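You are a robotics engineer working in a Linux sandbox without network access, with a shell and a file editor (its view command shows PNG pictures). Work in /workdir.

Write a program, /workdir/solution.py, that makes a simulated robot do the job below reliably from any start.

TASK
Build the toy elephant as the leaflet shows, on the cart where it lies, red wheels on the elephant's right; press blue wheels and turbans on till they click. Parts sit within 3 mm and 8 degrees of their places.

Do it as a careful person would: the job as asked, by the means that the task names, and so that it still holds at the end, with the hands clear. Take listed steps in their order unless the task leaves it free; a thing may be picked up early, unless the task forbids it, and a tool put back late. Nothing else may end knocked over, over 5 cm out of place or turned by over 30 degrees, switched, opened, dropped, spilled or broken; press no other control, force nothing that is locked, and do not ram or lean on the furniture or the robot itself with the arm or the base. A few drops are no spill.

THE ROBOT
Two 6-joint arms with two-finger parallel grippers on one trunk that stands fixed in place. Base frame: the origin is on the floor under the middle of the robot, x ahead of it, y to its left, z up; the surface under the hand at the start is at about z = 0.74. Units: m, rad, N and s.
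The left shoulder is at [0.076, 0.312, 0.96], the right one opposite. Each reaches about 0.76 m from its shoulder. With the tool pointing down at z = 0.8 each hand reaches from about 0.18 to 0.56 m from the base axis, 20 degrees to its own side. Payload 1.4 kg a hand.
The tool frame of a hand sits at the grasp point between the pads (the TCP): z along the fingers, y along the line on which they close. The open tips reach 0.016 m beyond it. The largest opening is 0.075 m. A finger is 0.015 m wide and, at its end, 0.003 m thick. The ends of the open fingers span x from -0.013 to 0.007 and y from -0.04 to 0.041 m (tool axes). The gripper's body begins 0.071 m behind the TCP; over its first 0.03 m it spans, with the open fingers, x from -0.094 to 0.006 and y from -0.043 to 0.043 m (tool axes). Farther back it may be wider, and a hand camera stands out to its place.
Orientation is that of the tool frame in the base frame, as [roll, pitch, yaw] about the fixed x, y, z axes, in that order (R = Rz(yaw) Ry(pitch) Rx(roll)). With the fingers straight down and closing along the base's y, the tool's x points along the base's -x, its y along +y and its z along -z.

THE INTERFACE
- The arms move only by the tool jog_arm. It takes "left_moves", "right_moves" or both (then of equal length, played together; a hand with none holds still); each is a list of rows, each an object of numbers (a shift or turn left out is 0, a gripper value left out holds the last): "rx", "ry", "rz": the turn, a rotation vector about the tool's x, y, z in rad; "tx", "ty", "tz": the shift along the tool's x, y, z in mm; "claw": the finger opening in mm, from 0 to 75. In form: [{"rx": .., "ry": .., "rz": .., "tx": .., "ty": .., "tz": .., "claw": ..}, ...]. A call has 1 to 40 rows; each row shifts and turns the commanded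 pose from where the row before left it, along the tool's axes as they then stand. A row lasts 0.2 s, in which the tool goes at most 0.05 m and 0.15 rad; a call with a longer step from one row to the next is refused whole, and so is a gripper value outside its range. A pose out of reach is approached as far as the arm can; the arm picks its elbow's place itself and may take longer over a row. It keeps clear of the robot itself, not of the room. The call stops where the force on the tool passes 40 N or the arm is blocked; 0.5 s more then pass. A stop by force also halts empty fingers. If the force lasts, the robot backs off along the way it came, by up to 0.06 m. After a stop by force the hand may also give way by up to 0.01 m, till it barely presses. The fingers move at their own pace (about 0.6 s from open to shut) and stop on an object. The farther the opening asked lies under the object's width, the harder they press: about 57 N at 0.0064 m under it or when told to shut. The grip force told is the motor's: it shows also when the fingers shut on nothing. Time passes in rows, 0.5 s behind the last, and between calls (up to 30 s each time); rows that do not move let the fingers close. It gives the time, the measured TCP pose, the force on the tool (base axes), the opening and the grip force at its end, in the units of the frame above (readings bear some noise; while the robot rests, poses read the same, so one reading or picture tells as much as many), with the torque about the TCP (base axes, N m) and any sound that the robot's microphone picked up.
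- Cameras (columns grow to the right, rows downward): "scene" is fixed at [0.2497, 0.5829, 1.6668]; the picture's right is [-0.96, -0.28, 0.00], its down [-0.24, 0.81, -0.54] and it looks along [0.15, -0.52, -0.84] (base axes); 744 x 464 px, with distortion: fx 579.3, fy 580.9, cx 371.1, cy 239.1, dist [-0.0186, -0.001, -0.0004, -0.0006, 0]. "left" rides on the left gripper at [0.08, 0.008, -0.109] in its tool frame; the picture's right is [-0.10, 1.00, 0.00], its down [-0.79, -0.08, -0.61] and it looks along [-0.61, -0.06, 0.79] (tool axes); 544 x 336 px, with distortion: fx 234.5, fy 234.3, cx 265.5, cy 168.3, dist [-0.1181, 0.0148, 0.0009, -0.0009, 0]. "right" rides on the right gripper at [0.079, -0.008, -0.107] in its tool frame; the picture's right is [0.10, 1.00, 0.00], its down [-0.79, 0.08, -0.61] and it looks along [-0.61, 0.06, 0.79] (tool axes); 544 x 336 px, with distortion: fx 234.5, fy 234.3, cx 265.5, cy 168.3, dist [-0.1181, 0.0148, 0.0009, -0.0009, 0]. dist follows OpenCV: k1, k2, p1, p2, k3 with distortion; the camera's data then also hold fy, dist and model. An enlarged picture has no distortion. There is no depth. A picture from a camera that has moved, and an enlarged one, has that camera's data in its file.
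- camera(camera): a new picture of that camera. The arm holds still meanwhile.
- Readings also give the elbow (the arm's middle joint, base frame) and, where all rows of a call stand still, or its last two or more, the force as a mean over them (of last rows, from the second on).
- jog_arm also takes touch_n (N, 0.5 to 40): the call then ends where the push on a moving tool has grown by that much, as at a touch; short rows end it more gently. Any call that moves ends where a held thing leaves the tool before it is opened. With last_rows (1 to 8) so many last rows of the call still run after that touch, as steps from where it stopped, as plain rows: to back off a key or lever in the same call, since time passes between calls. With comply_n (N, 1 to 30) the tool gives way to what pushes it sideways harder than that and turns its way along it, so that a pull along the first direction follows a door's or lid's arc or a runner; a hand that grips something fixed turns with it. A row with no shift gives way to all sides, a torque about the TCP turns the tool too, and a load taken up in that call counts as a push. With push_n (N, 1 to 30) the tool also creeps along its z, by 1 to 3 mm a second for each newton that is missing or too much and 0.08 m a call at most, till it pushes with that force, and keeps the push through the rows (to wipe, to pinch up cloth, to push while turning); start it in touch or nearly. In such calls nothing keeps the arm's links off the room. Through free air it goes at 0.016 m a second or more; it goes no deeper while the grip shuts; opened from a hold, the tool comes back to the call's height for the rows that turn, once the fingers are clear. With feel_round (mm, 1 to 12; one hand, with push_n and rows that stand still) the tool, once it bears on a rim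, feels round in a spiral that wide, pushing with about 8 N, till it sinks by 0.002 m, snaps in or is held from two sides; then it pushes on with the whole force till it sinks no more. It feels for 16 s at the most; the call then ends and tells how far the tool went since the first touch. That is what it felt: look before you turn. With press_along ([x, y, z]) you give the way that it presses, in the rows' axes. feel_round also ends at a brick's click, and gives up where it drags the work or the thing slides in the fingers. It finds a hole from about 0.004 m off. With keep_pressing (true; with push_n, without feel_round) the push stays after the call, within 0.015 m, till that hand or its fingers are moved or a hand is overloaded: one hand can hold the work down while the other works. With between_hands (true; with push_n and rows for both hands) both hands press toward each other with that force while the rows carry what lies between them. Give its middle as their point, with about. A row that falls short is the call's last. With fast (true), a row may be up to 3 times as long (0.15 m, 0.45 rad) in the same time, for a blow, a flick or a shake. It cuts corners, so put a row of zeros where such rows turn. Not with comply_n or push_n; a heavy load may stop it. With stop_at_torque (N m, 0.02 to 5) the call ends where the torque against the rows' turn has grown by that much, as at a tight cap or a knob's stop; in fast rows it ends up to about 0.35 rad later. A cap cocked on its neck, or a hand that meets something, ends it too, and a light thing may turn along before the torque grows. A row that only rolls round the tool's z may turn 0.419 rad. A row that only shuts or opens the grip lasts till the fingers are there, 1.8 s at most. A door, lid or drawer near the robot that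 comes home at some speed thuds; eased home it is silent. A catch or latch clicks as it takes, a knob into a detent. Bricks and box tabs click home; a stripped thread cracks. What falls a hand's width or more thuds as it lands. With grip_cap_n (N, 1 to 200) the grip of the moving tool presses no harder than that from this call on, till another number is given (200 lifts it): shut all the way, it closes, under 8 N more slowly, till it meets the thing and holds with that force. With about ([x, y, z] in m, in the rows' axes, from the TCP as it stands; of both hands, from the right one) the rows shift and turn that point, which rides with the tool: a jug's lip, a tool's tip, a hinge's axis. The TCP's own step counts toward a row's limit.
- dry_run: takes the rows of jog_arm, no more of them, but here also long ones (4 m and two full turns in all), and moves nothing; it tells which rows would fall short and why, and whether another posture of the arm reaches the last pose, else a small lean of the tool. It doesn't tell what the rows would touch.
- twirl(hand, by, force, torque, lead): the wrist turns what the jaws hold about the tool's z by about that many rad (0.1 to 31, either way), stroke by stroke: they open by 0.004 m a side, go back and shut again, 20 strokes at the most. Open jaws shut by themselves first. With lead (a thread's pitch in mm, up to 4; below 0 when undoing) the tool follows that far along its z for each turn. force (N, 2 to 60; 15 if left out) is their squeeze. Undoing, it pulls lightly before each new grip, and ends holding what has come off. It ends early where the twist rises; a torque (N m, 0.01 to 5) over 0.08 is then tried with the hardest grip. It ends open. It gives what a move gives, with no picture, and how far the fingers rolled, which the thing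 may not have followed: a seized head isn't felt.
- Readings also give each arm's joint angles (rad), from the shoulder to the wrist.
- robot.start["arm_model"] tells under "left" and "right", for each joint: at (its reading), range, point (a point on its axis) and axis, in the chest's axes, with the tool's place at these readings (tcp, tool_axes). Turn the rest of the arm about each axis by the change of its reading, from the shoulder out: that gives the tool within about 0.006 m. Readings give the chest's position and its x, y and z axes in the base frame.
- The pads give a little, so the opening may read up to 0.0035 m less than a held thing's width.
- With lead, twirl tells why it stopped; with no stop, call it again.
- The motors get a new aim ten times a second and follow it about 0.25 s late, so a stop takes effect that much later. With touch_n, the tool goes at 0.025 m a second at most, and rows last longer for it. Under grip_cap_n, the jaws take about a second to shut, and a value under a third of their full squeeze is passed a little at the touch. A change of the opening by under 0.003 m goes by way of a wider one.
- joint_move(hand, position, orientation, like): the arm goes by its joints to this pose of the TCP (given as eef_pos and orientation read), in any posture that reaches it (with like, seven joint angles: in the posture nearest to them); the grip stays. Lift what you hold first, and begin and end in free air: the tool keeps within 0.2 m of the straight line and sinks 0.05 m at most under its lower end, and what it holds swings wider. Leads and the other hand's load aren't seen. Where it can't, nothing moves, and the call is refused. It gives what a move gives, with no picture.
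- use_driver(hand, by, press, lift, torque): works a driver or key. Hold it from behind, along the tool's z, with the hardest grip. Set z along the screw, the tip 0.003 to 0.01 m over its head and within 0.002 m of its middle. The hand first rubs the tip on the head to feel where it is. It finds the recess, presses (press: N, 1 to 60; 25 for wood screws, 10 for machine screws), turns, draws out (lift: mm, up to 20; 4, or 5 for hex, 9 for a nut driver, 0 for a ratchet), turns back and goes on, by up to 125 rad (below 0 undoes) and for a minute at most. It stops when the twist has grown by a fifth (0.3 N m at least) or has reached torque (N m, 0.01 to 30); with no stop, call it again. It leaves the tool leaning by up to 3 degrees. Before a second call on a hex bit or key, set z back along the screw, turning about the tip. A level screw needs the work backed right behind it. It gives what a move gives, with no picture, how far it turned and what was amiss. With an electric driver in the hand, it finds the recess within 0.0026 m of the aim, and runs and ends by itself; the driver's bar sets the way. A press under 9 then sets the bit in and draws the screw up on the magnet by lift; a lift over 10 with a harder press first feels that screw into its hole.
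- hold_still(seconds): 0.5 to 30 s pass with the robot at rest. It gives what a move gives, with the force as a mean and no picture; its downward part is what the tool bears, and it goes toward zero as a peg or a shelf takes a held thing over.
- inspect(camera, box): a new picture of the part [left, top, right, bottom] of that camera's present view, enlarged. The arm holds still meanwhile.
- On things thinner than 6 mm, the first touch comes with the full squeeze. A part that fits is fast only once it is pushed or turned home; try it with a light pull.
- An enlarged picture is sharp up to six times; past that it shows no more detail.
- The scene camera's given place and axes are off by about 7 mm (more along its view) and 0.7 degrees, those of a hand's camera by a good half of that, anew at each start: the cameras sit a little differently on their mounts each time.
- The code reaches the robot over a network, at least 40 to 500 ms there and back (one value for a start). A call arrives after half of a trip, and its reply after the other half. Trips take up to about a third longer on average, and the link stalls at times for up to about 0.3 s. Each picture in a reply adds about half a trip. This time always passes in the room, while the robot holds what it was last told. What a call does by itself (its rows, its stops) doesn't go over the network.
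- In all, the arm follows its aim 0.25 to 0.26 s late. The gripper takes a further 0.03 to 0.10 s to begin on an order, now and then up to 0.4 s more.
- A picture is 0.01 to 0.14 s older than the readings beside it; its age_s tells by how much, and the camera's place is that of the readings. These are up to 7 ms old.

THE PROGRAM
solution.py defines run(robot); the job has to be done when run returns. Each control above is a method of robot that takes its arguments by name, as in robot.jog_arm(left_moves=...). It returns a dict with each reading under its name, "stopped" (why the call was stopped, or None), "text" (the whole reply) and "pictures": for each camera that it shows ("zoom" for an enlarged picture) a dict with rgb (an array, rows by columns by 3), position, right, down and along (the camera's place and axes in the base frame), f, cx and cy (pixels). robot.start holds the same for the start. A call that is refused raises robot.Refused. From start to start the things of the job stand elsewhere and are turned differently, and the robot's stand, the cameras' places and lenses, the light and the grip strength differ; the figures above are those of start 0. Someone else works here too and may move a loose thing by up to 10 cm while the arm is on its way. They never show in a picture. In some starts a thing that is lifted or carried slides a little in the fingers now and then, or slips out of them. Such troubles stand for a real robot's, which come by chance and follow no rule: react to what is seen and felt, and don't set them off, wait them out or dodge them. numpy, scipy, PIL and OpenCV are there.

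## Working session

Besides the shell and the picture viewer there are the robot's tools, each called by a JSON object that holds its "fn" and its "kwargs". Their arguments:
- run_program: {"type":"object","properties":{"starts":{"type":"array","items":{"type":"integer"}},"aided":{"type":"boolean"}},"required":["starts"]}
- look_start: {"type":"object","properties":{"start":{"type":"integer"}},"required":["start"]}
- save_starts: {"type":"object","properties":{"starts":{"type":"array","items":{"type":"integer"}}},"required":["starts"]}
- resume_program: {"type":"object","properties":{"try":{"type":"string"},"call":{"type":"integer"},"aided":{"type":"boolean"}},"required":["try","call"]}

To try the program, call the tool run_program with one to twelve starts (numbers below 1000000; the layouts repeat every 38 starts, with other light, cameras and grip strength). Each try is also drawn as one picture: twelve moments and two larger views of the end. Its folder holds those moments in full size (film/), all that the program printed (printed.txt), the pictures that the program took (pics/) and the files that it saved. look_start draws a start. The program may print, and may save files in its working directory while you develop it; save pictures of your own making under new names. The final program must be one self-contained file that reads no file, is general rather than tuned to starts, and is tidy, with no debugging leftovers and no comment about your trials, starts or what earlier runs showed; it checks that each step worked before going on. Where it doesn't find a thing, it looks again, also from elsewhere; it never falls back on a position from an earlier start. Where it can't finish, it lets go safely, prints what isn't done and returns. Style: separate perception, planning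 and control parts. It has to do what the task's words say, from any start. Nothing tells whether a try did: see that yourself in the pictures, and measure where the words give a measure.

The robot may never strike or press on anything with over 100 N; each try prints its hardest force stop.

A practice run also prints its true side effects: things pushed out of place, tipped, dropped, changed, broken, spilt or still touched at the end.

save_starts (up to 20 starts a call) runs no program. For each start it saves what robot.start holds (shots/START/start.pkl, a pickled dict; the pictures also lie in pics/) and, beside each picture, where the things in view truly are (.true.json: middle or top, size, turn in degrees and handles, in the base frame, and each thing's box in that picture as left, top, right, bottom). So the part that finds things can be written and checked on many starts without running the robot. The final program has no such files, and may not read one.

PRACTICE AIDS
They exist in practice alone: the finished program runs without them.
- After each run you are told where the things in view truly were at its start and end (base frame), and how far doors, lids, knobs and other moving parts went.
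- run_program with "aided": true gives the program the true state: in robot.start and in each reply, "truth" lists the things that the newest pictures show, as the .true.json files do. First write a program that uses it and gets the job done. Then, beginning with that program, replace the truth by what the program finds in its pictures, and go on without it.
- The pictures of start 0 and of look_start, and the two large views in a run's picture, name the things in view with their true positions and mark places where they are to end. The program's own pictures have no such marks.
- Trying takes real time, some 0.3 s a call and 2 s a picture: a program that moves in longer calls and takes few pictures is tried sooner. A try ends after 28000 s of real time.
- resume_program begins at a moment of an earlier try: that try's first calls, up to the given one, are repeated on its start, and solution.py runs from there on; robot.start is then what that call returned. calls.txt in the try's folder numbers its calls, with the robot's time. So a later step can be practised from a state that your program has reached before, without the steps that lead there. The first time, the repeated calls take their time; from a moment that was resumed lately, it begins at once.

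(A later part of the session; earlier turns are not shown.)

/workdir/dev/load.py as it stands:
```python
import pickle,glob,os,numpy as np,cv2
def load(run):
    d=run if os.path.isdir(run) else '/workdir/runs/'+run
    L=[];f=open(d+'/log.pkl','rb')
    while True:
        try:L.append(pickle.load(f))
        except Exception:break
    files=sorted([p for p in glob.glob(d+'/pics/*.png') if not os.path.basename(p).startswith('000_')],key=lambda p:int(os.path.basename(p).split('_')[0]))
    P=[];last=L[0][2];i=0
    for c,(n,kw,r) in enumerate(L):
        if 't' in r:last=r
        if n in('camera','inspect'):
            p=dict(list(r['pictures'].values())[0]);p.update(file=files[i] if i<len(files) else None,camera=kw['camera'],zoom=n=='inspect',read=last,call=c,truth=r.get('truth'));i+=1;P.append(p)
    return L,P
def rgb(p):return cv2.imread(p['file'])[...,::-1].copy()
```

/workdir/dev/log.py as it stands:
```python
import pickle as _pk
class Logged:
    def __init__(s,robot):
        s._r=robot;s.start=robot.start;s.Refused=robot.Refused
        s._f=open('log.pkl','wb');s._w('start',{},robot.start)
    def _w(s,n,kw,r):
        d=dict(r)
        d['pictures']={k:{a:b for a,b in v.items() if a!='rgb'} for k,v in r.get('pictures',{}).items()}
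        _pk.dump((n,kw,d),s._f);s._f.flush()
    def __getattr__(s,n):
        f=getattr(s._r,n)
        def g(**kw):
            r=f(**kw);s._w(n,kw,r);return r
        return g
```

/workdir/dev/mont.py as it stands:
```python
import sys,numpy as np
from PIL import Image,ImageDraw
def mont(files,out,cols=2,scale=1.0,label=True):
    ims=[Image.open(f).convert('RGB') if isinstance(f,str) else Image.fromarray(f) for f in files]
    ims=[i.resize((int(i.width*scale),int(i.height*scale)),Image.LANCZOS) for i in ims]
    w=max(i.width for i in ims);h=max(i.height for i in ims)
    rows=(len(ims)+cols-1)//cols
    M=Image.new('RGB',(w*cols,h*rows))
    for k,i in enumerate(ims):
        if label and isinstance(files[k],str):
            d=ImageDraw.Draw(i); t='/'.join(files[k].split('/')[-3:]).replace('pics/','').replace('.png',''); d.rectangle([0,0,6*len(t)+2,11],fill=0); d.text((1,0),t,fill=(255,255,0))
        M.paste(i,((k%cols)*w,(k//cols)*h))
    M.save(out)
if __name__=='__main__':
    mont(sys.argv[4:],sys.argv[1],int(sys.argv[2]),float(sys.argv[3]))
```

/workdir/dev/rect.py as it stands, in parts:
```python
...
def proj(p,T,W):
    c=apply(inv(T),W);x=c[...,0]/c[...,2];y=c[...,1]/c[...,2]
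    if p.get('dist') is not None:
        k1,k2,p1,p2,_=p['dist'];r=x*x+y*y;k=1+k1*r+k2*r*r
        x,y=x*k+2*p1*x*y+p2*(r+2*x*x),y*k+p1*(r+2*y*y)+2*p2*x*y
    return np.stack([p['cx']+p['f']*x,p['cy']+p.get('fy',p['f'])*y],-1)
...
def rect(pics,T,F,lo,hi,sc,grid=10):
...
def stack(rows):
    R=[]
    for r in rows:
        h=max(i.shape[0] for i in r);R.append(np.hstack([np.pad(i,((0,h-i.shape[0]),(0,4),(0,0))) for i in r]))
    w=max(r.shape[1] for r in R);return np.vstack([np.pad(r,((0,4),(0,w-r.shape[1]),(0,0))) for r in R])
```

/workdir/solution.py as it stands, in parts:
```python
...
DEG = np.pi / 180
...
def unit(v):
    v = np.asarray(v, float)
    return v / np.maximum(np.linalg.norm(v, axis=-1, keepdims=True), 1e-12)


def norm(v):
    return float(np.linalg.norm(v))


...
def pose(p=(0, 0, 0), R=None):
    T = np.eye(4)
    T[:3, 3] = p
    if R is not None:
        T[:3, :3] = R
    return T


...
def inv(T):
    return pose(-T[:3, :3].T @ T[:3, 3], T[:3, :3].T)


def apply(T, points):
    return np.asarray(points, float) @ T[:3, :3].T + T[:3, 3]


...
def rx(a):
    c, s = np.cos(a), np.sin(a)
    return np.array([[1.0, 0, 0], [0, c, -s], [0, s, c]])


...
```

View /workdir/tmp/a.png

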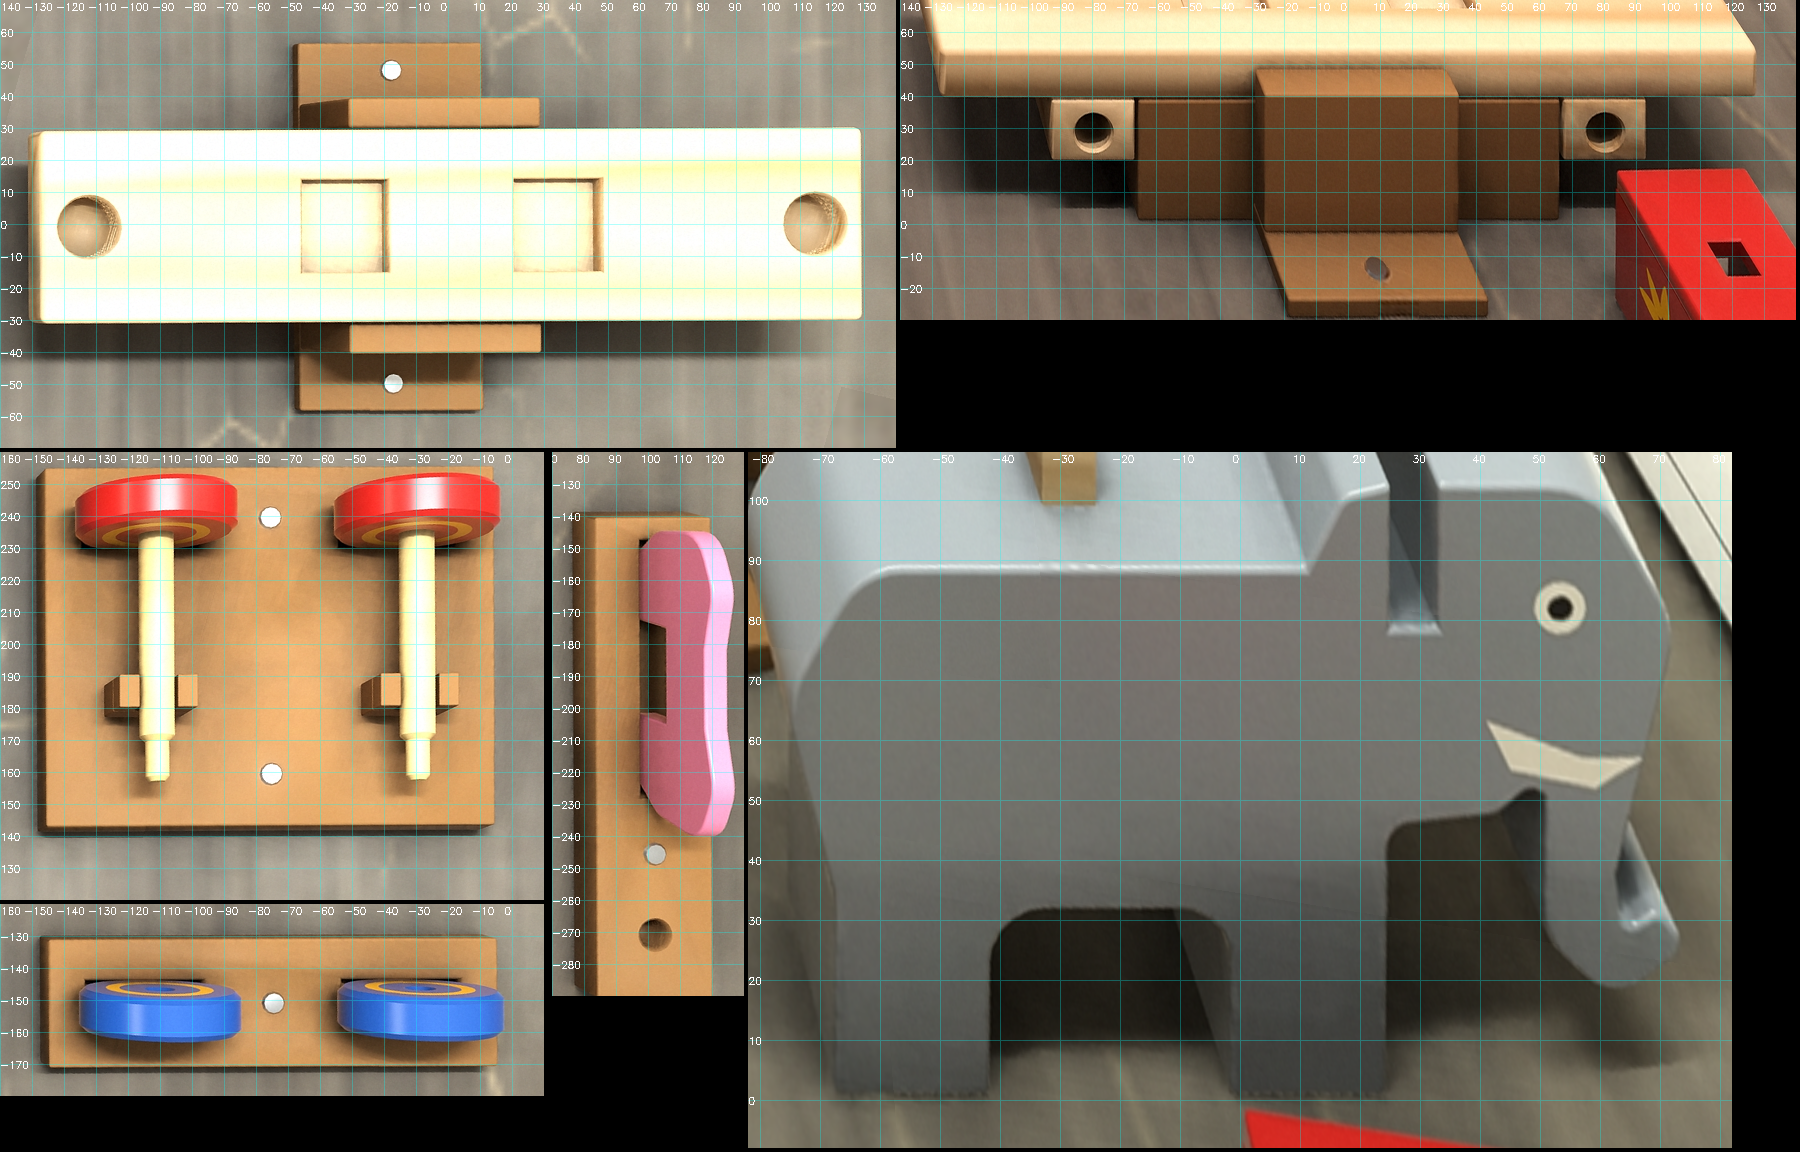

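```bash
cd /workdir
cat > src/b_solids.py <<'E'


# ======================================================================
# Solids: ray casting, edges and surface points
# ======================================================================

from scipy.spatial import ConvexHull

PAINTS = {
    "table": (110, 105, 96), "pine": (250, 220, 175), "beech": (250, 220, 160), "brown": (160, 115, 70),
    "red": (215, 35, 30), "blue": (35, 80, 175), "yellow": (240, 195, 35), "orange": (240, 110, 35),
    "pink": (240, 135, 170), "green": (30, 115, 55), "grey": (170, 180, 190), "white": (240, 232, 215),
    "black": (48, 48, 50),
}
PAINT = {name: i for i, name in enumerate(PAINTS)}
COLOURS = np.array(list(PAINTS.values()), float)
CREASE = np.cos(32 * DEG)


def spread(A, B, step):
    """Evenly spaced points on the segments from A to B, with their directions."""
    length = np.linalg.norm(B - A, axis=1)
    ends = np.cumsum(length)
    if not len(ends) or ends[-1] < 1e-6:
        return np.zeros((0, 3)), np.zeros((0, 3))
    count = int(ends[-1] / step) + 1
    at = (np.arange(count) + 0.487) * ends[-1] / count
    i = np.searchsorted(ends, at)
    way = (B - A)[i] / length[i, None]
    return B[i] - way * (ends[i] - at)[:, None], way


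class Solid:
    """A body with its own axes T in a part's frame. hit() and edges() work in its own axes."""

    def bound(self, points, T):
        self.T = np.eye(4) if T is None else T
        self.corners = apply(self.T, points)
        self.centre = (self.corners.min(0) + self.corners.max(0)) / 2
        self.radius = np.linalg.norm(self.corners - self.centre, axis=1).max() + 0.3


class Prism(Solid):
    """Outlines in the xy plane (the first is the rim, the others holes), drawn out from z0 to z1."""

    def __init__(self, loops, z0, z1, paint, T=None):
        loops = [np.asarray(loop, float) for loop in loops]
        self.A = np.vstack(loops)
        self.E = np.vstack([np.roll(loop, -1, 0) - loop for loop in loops])
        self.before = np.vstack([loop - np.roll(loop, 1, 0) for loop in loops])
        self.sharp = (unit(self.E) * unit(self.before)).sum(1) < CREASE
        self.walls = unit(np.c_[self.E[:, 1], -self.E[:, 0], np.zeros(len(self.E))])
        self.z0, self.z1, self.paint = min(z0, z1), max(z0, z1), PAINT[paint]
        self.low, self.high = (np.c_[self.A, np.full(len(self.A), z)] for z in (self.z0, self.z1))
        self.bound(np.vstack([self.low, self.high]), T)

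    def hit(self, eye, rays):
        E, w = self.E, self.A - eye[:2]
        scale = 1 / (rays[:, :2] @ np.array([E[:, 1], -E[:, 0]]) + 1e-15)
        t = (w[:, 0] * E[:, 1] - w[:, 1] * E[:, 0]) * scale
        s = (rays[:, :2] @ np.array([-w[:, 1], w[:, 0]])) * scale
        crosses = (s >= 0) & (s < 1)
        caps = (np.array([self.z0, self.z1]) - eye[2]) / (rays[:, 2:] + 1e-15)
        first, last = np.maximum(caps.min(1), 0)[:, None], caps.max(1)[:, None]
        crosses &= t > first
        on_cap = (crosses.sum(1) % 2 == 1) & (first[:, 0] > 0)
        t = np.where(crosses & (t < last), t, np.inf)
        wall = t.argmin(1)
        depth = np.where(on_cap, first[:, 0], t[np.arange(len(t)), wall])
        return depth, np.where(on_cap[:, None], Z, self.walls[wall]), np.full(len(t), self.paint)

    def edges(self, eye, step):
        w = self.A - eye[:2]
        facing = [w[:, 0] * e[:, 1] > w[:, 1] * e[:, 0] for e in (self.E, self.before)]
        upright = self.sharp | (facing[0] != facing[1])
        E = np.c_[self.E, np.zeros(len(w))]
        return spread(np.vstack([self.low, self.high, self.low[upright]]),
                      np.vstack([self.low + E, self.high + E, self.high[upright]]), step)


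class Lathe(Solid):
    """A profile of (radius, z[, paint from here on]) turned about z."""

    def __init__(self, profile, T=None):
        self.r, self.z = (np.array([p[i] for p in profile], float) for i in (0, 1))
        paints = []
        for i, p in enumerate(profile[:-1]):
            paints.append(PAINT[p[2]] if len(p) > 2 else paints[-1])
            if abs(self.z[i + 1] - self.z[i]) < 0.045:
                self.z[i + 1] = self.z[i] + 0.008
        self.paints = np.array(paints)
        dr, dz = np.diff(self.r), np.diff(self.z)
        self.slope = dr / dz
        self.normals = unit(np.c_[dz, -dr])
        bent = (self.normals[1:] * self.normals[:-1]).sum(1) < CREASE
        self.sharp = np.r_[True, bent | (np.diff(self.paints) != 0), True]
        ring = circle(0, 0, 1, 16)
        self.bound(np.vstack([np.c_[r * ring, np.full(16, z)] for r, z in zip(self.r, self.z)]), T)

    def hit(self, eye, rays):
        near = -(rays @ eye)
        start = eye + rays * near[:, None]
        radius = self.r[:-1] + self.slope * (start[:, 2:] - self.z[:-1])
        rate = self.slope * rays[:, 2:]
        a = 1 - rays[:, 2:] ** 2 - rate ** 2 + 1e-15
        b = (start[:, :2] * rays[:, :2]).sum(1)[:, None] - rate * radius
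        root = b * b - a * ((start[:, :2] ** 2).sum(1)[:, None] - radius ** 2)
        real, root = root > 0, np.sqrt(np.abs(root))
        best = np.full(a.shape, np.inf)
        for t in ((-b - root) / a, (-b + root) / a):
            z = start[:, 2:] + t * rays[:, 2:]
            best = np.where(real & ((z - self.z[:-1]) * (z - self.z[1:]) <= 0) & (t < best), t, best)
        band = best.argmin(1)
        t = best[np.arange(len(best)), band]
        out = unit(start[:, :2] + np.minimum(t, 1e4)[:, None] * rays[:, :2])
        return t + near, np.c_[out * self.normals[band, :1], self.normals[band, 1]], self.paints[band]

    def edges(self, eye, step):
        counts = (2 * np.pi * self.r / step).astype(int)
        i = np.repeat(np.arange(len(counts)), counts)
        angle = 2 * np.pi * (np.arange(len(i)) + 0.3) / counts[i]
        c, s = np.cos(angle), np.sin(angle)
        toward = np.c_[c * eye[0] + s * eye[1] - self.r[i], eye[2] - self.z[i]]
        facing = [(toward * self.normals[np.clip(j, 0, len(self.normals) - 1)]).sum(1) > 0 for j in (i - 1, i)]
        keep = self.sharp[i] | (facing[0] != facing[1])
        rings = np.c_[self.r[i] * c, self.r[i] * s, self.z[i]][keep], np.c_[-s, c, 0 * c][keep]
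        grazing = (self.r[:-1] + self.slope * (eye[2] - self.z[:-1])) / (np.hypot(*eye[:2]) + 1e-9)
        j = np.flatnonzero(np.abs(grazing) < 1)
        angle = np.arctan2(eye[1], eye[0]) + np.r_[np.arccos(grazing[j]), -np.arccos(grazing[j])]
        A, B = (np.c_[self.r[k] * np.cos(angle), self.r[k] * np.sin(angle), self.z[k]]
                for k in (np.r_[j, j], np.r_[j, j] + 1))
        sides = spread(A, B, step)
        return np.vstack([rings[0], sides[0]]), np.vstack([rings[1], sides[1]])


class Hull(Solid):
    """The convex hull of some points."""

    def __init__(self, points, paint="black", T=None):
        points = np.asarray(points, float)
        hull = ConvexHull(points)
        faces = hull.equations
        self.planes = faces[np.unique(faces.round(4), axis=0, return_index=True)[1]]
        seams = [(f, g, *np.delete(hull.simplices[f], k)) for f, row in enumerate(hull.neighbors)
                 for k, g in enumerate(row) if f < g and faces[f, :3] @ faces[g, :3] < 0.99999]
        f, g, a, b = np.array(seams).T
        self.beside, self.A, self.B = (faces[f], faces[g]), points[a], points[b]
        self.paint = PAINT[paint]
        self.bound(points[hull.vertices], T)

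    def hit(self, eye, rays):
        rate = rays @ self.planes[:, :3].T + 1e-15
        t = -(self.planes @ np.r_[eye, 1]) / rate
        entry = np.where(rate < 0, t, 0)
        depth = entry.max(1)
        inside = (depth > 0) & (depth < np.where(rate > 0, t, np.inf).min(1))
        return np.where(inside, depth, np.inf), self.planes[entry.argmax(1), :3], np.full(len(t), self.paint)

    def edges(self, eye, step):
        rim = (self.beside[0] @ np.r_[eye, 1] > 0) != (self.beside[1] @ np.r_[eye, 1] > 0)
        return spread(self.A[rim], self.B[rim], step)

    def distance(self, points):
        """A lower bound of each point's distance; below 0 inside."""
        return (points @ self.planes[:, :3].T + self.planes[:, 3]).max(1)


def circle(x, y, r, sides=24):
    a = 2 * np.pi * (np.arange(sides) + 0.5) / sides
    return np.c_[x + r * np.cos(a), y + r * np.sin(a)]


def oblong(x, y, length, width):
    return np.array([[-1, -1], [1, -1], [1, 1], [-1, 1]]) * [length / 2, width / 2] + [x, y]


def block(x, y, length, width, z0, z1, paint, holes=()):
    return Prism([oblong(x, y, length, width), *holes], z0, z1, paint)


def cutout(loops, y0, y1, paint):
    """Outlines in the xz plane, drawn out along y."""
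    return Prism(loops, -y0, -y1, paint, pose(R=rx(np.pi / 2)))


def box_corners(low, high):
    return np.array([[x, y, z] for x in (low[0], high[0]) for y in (low[1], high[1]) for z in (low[2], high[2])], float)
E
cat > src/d_vision.py <<'E'


# ======================================================================
# Perception: pictures, and the edges of known shapes in them
# ======================================================================

def tone(rgb):
    """Colours as hue (three numbers) and brightness, scaled so that 1 is a usual misjudgement."""
    rgb = np.asarray(rgb, np.float32) + np.float32(6)
    size = np.sqrt(np.einsum("...i,...i", rgb, rgb))[..., None]
    return np.concatenate([rgb * (8 / size), 2 * np.log(size + 10)], -1)


def dot(a, b):
    return np.einsum("...i,...i", a, b)


def likeness(inner, outer, inner_due, outer_due):
    """From 0 to 1: how well the tones on two sides of a line fit those that are due there."""
    step, due, miss = outer - inner, outer_due - inner_due, inner - inner_due
    both, size = np.maximum(dot(step, due), 0), dot(due, due)
    aligned = both * both / (size * (dot(step, step) + 0.02))
    return aligned * np.minimum(1.6 * both / size, 1) / (1 + (dot(miss, miss) / 4) ** 2)


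def lookup(image, pixels):
    """The image's values at an array (a, b, 2) of pixel positions."""
    return cv2.remap(image, np.ascontiguousarray(pixels, np.float32), None, cv2.INTER_LINEAR,
                     borderMode=cv2.BORDER_REPLICATE)


class Picture:
    """One picture with its lens; `mount` is the frame of the camera that took it."""

    def __init__(self, data, mount):
        self.mount = mount
        self.rgb = np.asarray(data["rgb"], np.float32)
        self.size = np.array(self.rgb.shape[1::-1])
        self.focal = np.array([data["f"], data.get("fy", data["f"])])
        self.middle = np.array([data["cx"], data["cy"]]) + PIXEL_SHIFT
        self.lens = data.get("dist")
        self.gain = None
        self.tones = {}

    def project(self, points):
        """Pixels of points given in the camera's axes."""
        depth = np.maximum(points[..., 2], 1e-3)
        x, y = points[..., 0] / depth, points[..., 1] / depth
        if self.lens is not None:
            k1, k2, p1, p2 = self.lens[:4]
            x, y = np.clip(x, -5, 5), np.clip(y, -5, 5)
            r = x * x + y * y
            k = 1 + r * (k1 + r * k2)
            x, y = x * k + 2 * p1 * x * y + p2 * (r + 2 * x * x), y * k + 2 * p2 * x * y + p1 * (r + 2 * y * y)
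        return np.stack([x, y], -1) * self.focal + self.middle

    def rays(self, pixels):
        """Unit directions, in the camera's axes, through these pixels."""
        rays = np.c_[(pixels - self.middle) / self.focal, np.ones(len(pixels))]
        for _ in range(0 if self.lens is None else 12):
            rays[:, :2] += (pixels - self.project(rays)) / self.focal
        return unit(rays)

    def contains(self, pixels, border=3):
        return ((pixels > border) & (pixels < self.size - 1 - border)).all(-1)

    def toned(self, blur):
        level = int(np.clip(round(2 * np.log2(max(blur, 0.1))), -1, 7))
        if level not in self.tones:
            self.tones[level] = tone(cv2.GaussianBlur(self.rgb, (0, 0), 2 ** (level / 2)))
        return self.tones[level]


class Stage:
    """Shapes at given poses, as a camera at the pose `eye` would see them."""

    def __init__(self, picture, eye, placed):
        self.picture, self.eye, self.placed = picture, eye, placed
        self.solids = [(owner, solid, T @ solid.T) for owner, (shape, T) in enumerate(placed) for solid in shape]
        centres = np.array([apply(T, solid.centre) for shape, T in placed for solid in shape]) - eye[:3, 3]
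        sine = np.array([solid.radius for _, solid, _ in self.solids]) / np.linalg.norm(centres, axis=1)
        self.toward, self.cone = unit(centres), np.where(sine < 1, np.sqrt(np.abs(1 - sine ** 2)), -1)

    def cast(self, rays):
        """For each ray: the index of the shape that it meets (-1: none), and the colour there."""
        origin, count = self.eye[:3, 3], len(rays)
        depth, owners = np.full(count, np.inf), np.full(count, -1)
        paints, upward = np.full(count, PAINT["table"]), np.ones(count)
        near = self.toward @ rays.T > self.cone[:, None]
        for k in np.flatnonzero(near.any(1)):
            owner, solid, T = self.solids[k]
            i = np.flatnonzero(near[k])
            local = rays[i] @ T[:3, :3]
            t, normal, paint = solid.hit((origin - T[:3, 3]) @ T[:3, :3], local)
            first = t < depth[i]
            i, normal = i[first], normal[first]
            depth[i], owners[i], paints[i] = t[first], owner, paint[first]
            upward[i] = -(normal @ T[2, :3]) * np.sign(dot(normal, local[first]))
        return owners, COLOURS[paints] * np.interp(upward, (-1, 0, 0.7, 1), (0.35, 0.6, 0.92, 1))[:, None]

    def expose(self):
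        """Estimates the picture's brightness and colour cast."""
        picture = self.picture
        grid = np.stack(np.meshgrid(*(np.linspace(0.04, 0.96, n) for n in (22, 14))), -1) * picture.size
        owners, due = self.cast(picture.rays(grid.reshape(-1, 2)) @ self.eye[:3, :3].T)
        seen = lookup(picture.rgb, grid).reshape(-1, 3)
        ratio = np.log((seen + 3) / (due + 3))
        plain = (due.min(1) > 55) & (seen.max(1) < 250) & (np.ptp(ratio, axis=1) < 0.4)
        if plain.sum() < 12:
            picture.gain = np.ones(3)
            return
        level = ratio[plain].mean(1)
        alike = np.abs(level[:, None] - level) < 0.25
        picture.gain = np.exp(np.median(ratio[plain][alike[(alike.sum(1) * np.exp(-level ** 2)).argmax()]], 0))

    def outlines(self, wanted, most=160):
        """The visible edges of the shapes with these indices: {index: Outline}."""
        picture, origin, to_camera = self.picture, self.eye[:3, 3], inv(self.eye)
        if picture.gain is None:
            self.expose()
        points, ways, owners = [], [], []
        for k, (owner, solid, T) in enumerate(self.solids):
            if owner in wanted:
                centre = apply(to_camera @ self.placed[owner][1], solid.centre)
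                pixel = max(norm(centre), 80) / picture.focal[0]
                if self.cone[k] > 0.8 and not picture.contains(picture.project(centre), -2.5 * solid.radius / pixel):
                    continue
                p, w = solid.edges((origin - T[:3, 3]) @ T[:3, :3], max(3 * pixel, min(solid.radius / 14, 9 * pixel)))
                points.append(apply(T, p))
                ways.append(w @ T[:3, :3].T)
                owners.append(np.full(len(p), owner))
        if not points:
            return {}
        points, ways, owners = np.vstack(points), np.vstack(ways), np.concatenate(owners)
        across = np.cross(unit(points - origin), ways)
        keep = picture.contains(picture.project(apply(to_camera, points)), 4) & (dot(across, across) > 0.06)
        points, across, owners = points[keep], unit(across[keep]), owners[keep]

        def beside(offset):
            met, colour = self.cast(unit(np.vstack([points - offset * across, points + offset * across]) - origin))
            return met.reshape(2, -1), tone(np.minimum(colour * picture.gain, 255)).reshape(2, -1, 4)

        met, close = beside(0.02)
        contrast = np.linalg.norm(close[0] - close[1], axis=1)
        swap = met[0] != owners
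        across[swap] *= -1
        close[:, swap] = close[::-1, swap]
        keep = (contrast > 0.45) & (met == owners).any(0)
        points, across, owners, close, contrast = points[keep], across[keep], owners[keep], close[:, keep], contrast[keep]
        _, far = beside(1.7 * np.linalg.norm(points - origin, axis=1)[:, None] / picture.focal[0])
        clean = np.linalg.norm(far - close, axis=2).max(0) < 0.5 * contrast
        found = {}
        for owner in wanted:
            i = np.flatnonzero(clean & (owners == owner))
            if len(i) >= 6:
                i = i[np.linspace(0, len(i) - 1, min(len(i), most)).astype(int)]
                found[owner] = Outline(picture, self.eye, self.placed[owner][1], points[i], across[i], far[:, i])
        return found


class Outline:
    """Points on the edges of one shape, as predicted for one picture, and the picture's edges near them."""

    MODEL_ERROR = np.r_[[0.12] * 3, [0.0015] * 3] ** 2

    def __init__(self, picture, eye, T, points, across, due):
        self.picture, self.eye, self.T, self.points, self.due = picture, eye, T, points, due
        seen = apply(inv(eye), points)
        self.pixels = picture.project(seen)
        rates = np.stack([picture.project(seen + 0.01 * axis) - self.pixels for axis in eye[:3, :3]], -1) / 0.01
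        along = unit(np.einsum("nij,nj->ni", rates, np.cross(across, points - eye[:3, 3])))
        normal = along[:, ::-1] * [1, -1]
        self.normal = normal * np.sign(np.einsum("ni,nij,nj->n", normal, rates, across))[:, None]
        slope = np.einsum("ni,nij->nj", self.normal, rates)
        self.jacobian = np.hstack([slope, np.cross(points - T[:3, 3], slope)])
        self.scale = float(np.median(np.linalg.norm(slope, axis=1)))
        self.noise = np.hypot(0.35, 0.14 * self.scale)
        self.support = 0.0

    def doubt(self, covariance):
        """How many pixels the edges may be off, given the covariance of the shape's pose."""
        return float(np.sqrt(max(np.percentile(dot(self.jacobian @ covariance, self.jacobian), 90), 0)))

    def rate(self, steps, pivot, reach, most=90):
        """How well the picture fits after each of these nudges about `pivot`, to within `reach` pixels."""
        i = np.linspace(0, len(self.points) - 1, min(len(self.points), most)).astype(int)
        R = Rotation.from_rotvec(steps[:, 3:]).as_matrix().transpose(0, 2, 1) @ self.eye[:3, :3]
        seen = (self.points[i] - pivot) @ R + ((steps[:, :3] + pivot - self.eye[:3, 3]) @ self.eye[:3, :3])[:, None]
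        pixels, side = self.picture.project(seen), self.normal[i] * reach
        tones = self.picture.toned(0.4 * reach)
        return likeness(lookup(tones, pixels - side), lookup(tones, pixels + side), *self.due[:, i]).mean(1)

    def search(self, reach):
        """Finds the likeliest edges within `reach` pixels across each predicted one."""
        offsets = np.arange(-int(reach) - 3, int(reach) + 4)
        lines = self.pixels[:, None] + offsets[:, None] * self.normal[:, None]
        along = self.normal[:, None, ::-1] * [1, -1]
        profile = sum(lookup(self.picture.rgb, lines + k * along) for k in (-1, 0, 1)) / 3
        tones = tone(profile)
        score = likeness(tones[:, :-4], tones[:, 4:], *self.due[:, :, None])
        slope = profile[:, 2:] - profile[:, :-2]
        way = unit(profile[:, 4:] - profile[:, :-4])
        before, here, after = dot(slope[:, :-2], way), dot(slope[:, 1:-1], way), dot(slope[:, 2:], way)
        score = score * ((here > before) & (here >= after))
        score *= np.sqrt(np.clip(here / (np.max(here * (score > 0.5 * score.max(1)[:, None]), 1)[:, None] + 1e-6), 0, 1))
        place = offsets[2:-2] + np.clip(0.5 * (after - before) / np.maximum(2 * here - before - after, 1e-6), -0.5, 0.5)
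        best = np.argsort(-score, axis=1)[:, :3]
        self.scores, self.offsets = np.take_along_axis(score, best, 1), np.take_along_axis(place, best, 1)

    def evidence(self, step, width):
        """Information matrix and gradient for the shape's pose, after it has been nudged by `step`."""
        miss = self.offsets - (self.jacobian @ step)[:, None]
        width = max(width, 1.8 * self.noise)
        fit = self.scores ** 2 * np.exp(-0.5 * (miss / width) ** 2)
        weight = fit / (fit.sum(1)[:, None] + 0.06)
        self.weights = weight.sum(1)
        self.misses = (weight * miss).sum(1) / (self.weights + 1e-9)
        self.support = float(self.weights.mean())
        glare = np.tanh(self.due[0, :, 3] - self.due[1, :, 3])
        J = np.c_[self.jacobian, glare]
        weighted = J.T * self.weights / (1.1 * width) ** 2
        H, b = weighted @ J, weighted @ self.misses
        share = H[:6, 6] / (H[6, 6] + 1 / 0.3 ** 2)
        H, b = H[:6, :6] - np.outer(share, H[6, :6]), b[:6] - share * b[6]
        soften = np.linalg.inv(np.eye(6) + H * self.MODEL_ERROR)
        return soften @ H, soften @ b


def best_nudge(outlines, pivot, covariance, tries=400):
    """A coarse search for the common nudge about `pivot` that lays these outlines on their pictures."""
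    random = np.random.default_rng(0)
    weights = np.sqrt([len(o.points) for o in outlines])
    middle, most = np.zeros(6), max(20, 200 // len(outlines))
    for _ in range(6):
        steps = np.vstack([middle, random.multivariate_normal(middle, 1.5 * covariance, tries, check_valid="ignore")])
        score = 0
        for o, weight in zip(outlines, weights / weights.sum()):
            lever = carry(o.T[:3, 3] - pivot)
            reach = np.clip(0.5 * o.doubt(lever @ covariance @ lever.T), 1.5, max(2.5, 4 * o.scale))
            score = score + weight * o.rate(steps, pivot, reach, most)
        elite = steps[np.argsort(-score)[:tries // 20]]
        middle = elite[:4].mean(0)
        covariance = 0.7 * (elite - middle).T @ (elite - middle) / len(elite) + 0.1 * covariance
    return elite[0], float(score.max())


def carry(lever):
    """Turns a nudge about one point into the same nudge about a point `lever` away."""
    M = np.eye(6)
    M[:3, 3:] = [[0, lever[2], -lever[1]], [-lever[2], 0, lever[0]], [lever[1], -lever[0], 0]]
    return M
E
cat > dev/pix.py <<'E'
import sys;sys.path.insert(0,'dev')
from rect import *
for s in (0,2,6):
  L,P=load(f'006_start{s}')
  for i,j in [(0,1),(2,3),(44,45),(46,47),(89,88),(95,88),(100,88)]:
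    z,w=P[i],P[j];a=rgb(z).astype(np.float32).mean(2);b=rgb(w).astype(np.float32).mean(2)
    u,v=np.meshgrid(np.arange(a.shape[1]),np.arange(a.shape[0]))
    m=proj(w,np.eye(4),np.stack([(u-z['cx'])/z['f'],(v-z['cy'])/z['f'],0*u+1],-1)).astype(np.float32)
    bw=cv2.remap(b,m,None,cv2.INTER_CUBIC);k=z['f']/w['f']
    W=np.eye(2,3,dtype=np.float32)
    cc,W=cv2.findTransformECC(cv2.GaussianBlur(a,(0,0),k*.6),bw,W,cv2.MOTION_AFFINE)
    c=np.array([a.shape[1]/2,a.shape[0]/2,1])
    print(s,z['camera'],round(k,2),np.round((W@c-c[:2])/k,3),'expected if corner conv',round(-.5+.5/k,3),np.round([W[0,0],W[1,1]],4),'gain',round(a.mean()/bw.mean(),3))
E
python3 dev/pix.py
```

```text
0 left 2.48 [-0.317 -0.286] expected if corner conv -0.298 [1.0011 0.9987] gain 1.166
0 left 2.48 [-0.368 -0.273] expected if corner conv -0.298 [1.0011 0.9999] gain 1.25
0 right 2.48 [-0.393 -0.331] expected if corner conv -0.298 [1.0009 0.9968] gain 0.958
0 right 2.48 [-0.313 -0.248] expected if corner conv -0.298 [1.0023 1.0016] gain 0.993
0 scene 3.17 [-0.231 -0.349] expected if corner conv -0.342 [0.9995 1.    ] gain 1.244
0 scene 3.99 [-0.309 -0.399] expected if corner conv -0.375 [1.0004 1.0011] gain 1.208
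0 scene 8.25 [-0.304 -0.339] expected if corner conv -0.439 [1.0009 0.9975] gain 1.317
2 left 2.48 [-0.36  -0.268] expected if corner conv -0.298 [1.0017 0.9982] gain 1.073
2 left 2.48 [-0.375 -0.257] expected if corner conv -0.298 [1.0015 0.9993] gain 0.971
2 right 2.48 [-0.336 -0.428] expected if corner conv -0.298 [1.0006 0.9977] gain 1.154
2 right 2.48 [-0.342 -0.387] expected if corner conv -0.298 [1.0007 0.9989] gain 0.953
2 scene 2.89 [-0.244 -0.382] expected if corner conv -0.327 [0.9995 1.0006] gain 1.277
2 scene 3.98 [-0.228 -0.322] expected if corner conv -0.374 [0.9989 1.0005] gain 1.271
2 scene 8.1 [-0.359 -0.452] expected if corner conv -0.438 [0.9979 0.993 ] gain 1.273
6 left 2.48 [-0.35  -0.309] expected if corner conv -0.298 [1.0012 0.9978] gain 1.035
6 left 2.48 [-0.341 -0.281] expected if corner conv -0.298 [1.0009 0.9982] gain 1.181
6 right 2.48 [-0.33  -0.352] expected if corner conv -0.298 [1.001  0.9999] gain 0.919
6 right 2.48 [-0.353 -0.346] expected if corner conv -0.298 [1.0007 1.0001] gain 0.983
6 scene 3.21 [-0.282 -0.36 ] expected if corner conv -0.344 [1.0007 1.0007] gain 1.047
6 scene 4.7 [-0.382 -0.405] expected if corner conv -0.394 [1.0009 1.0002] gain 1.068
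6 scene 7.71 [-0.309 -0.382] expected if corner conv -0.435 [1.0005 1.002 ] gain 1.052
```

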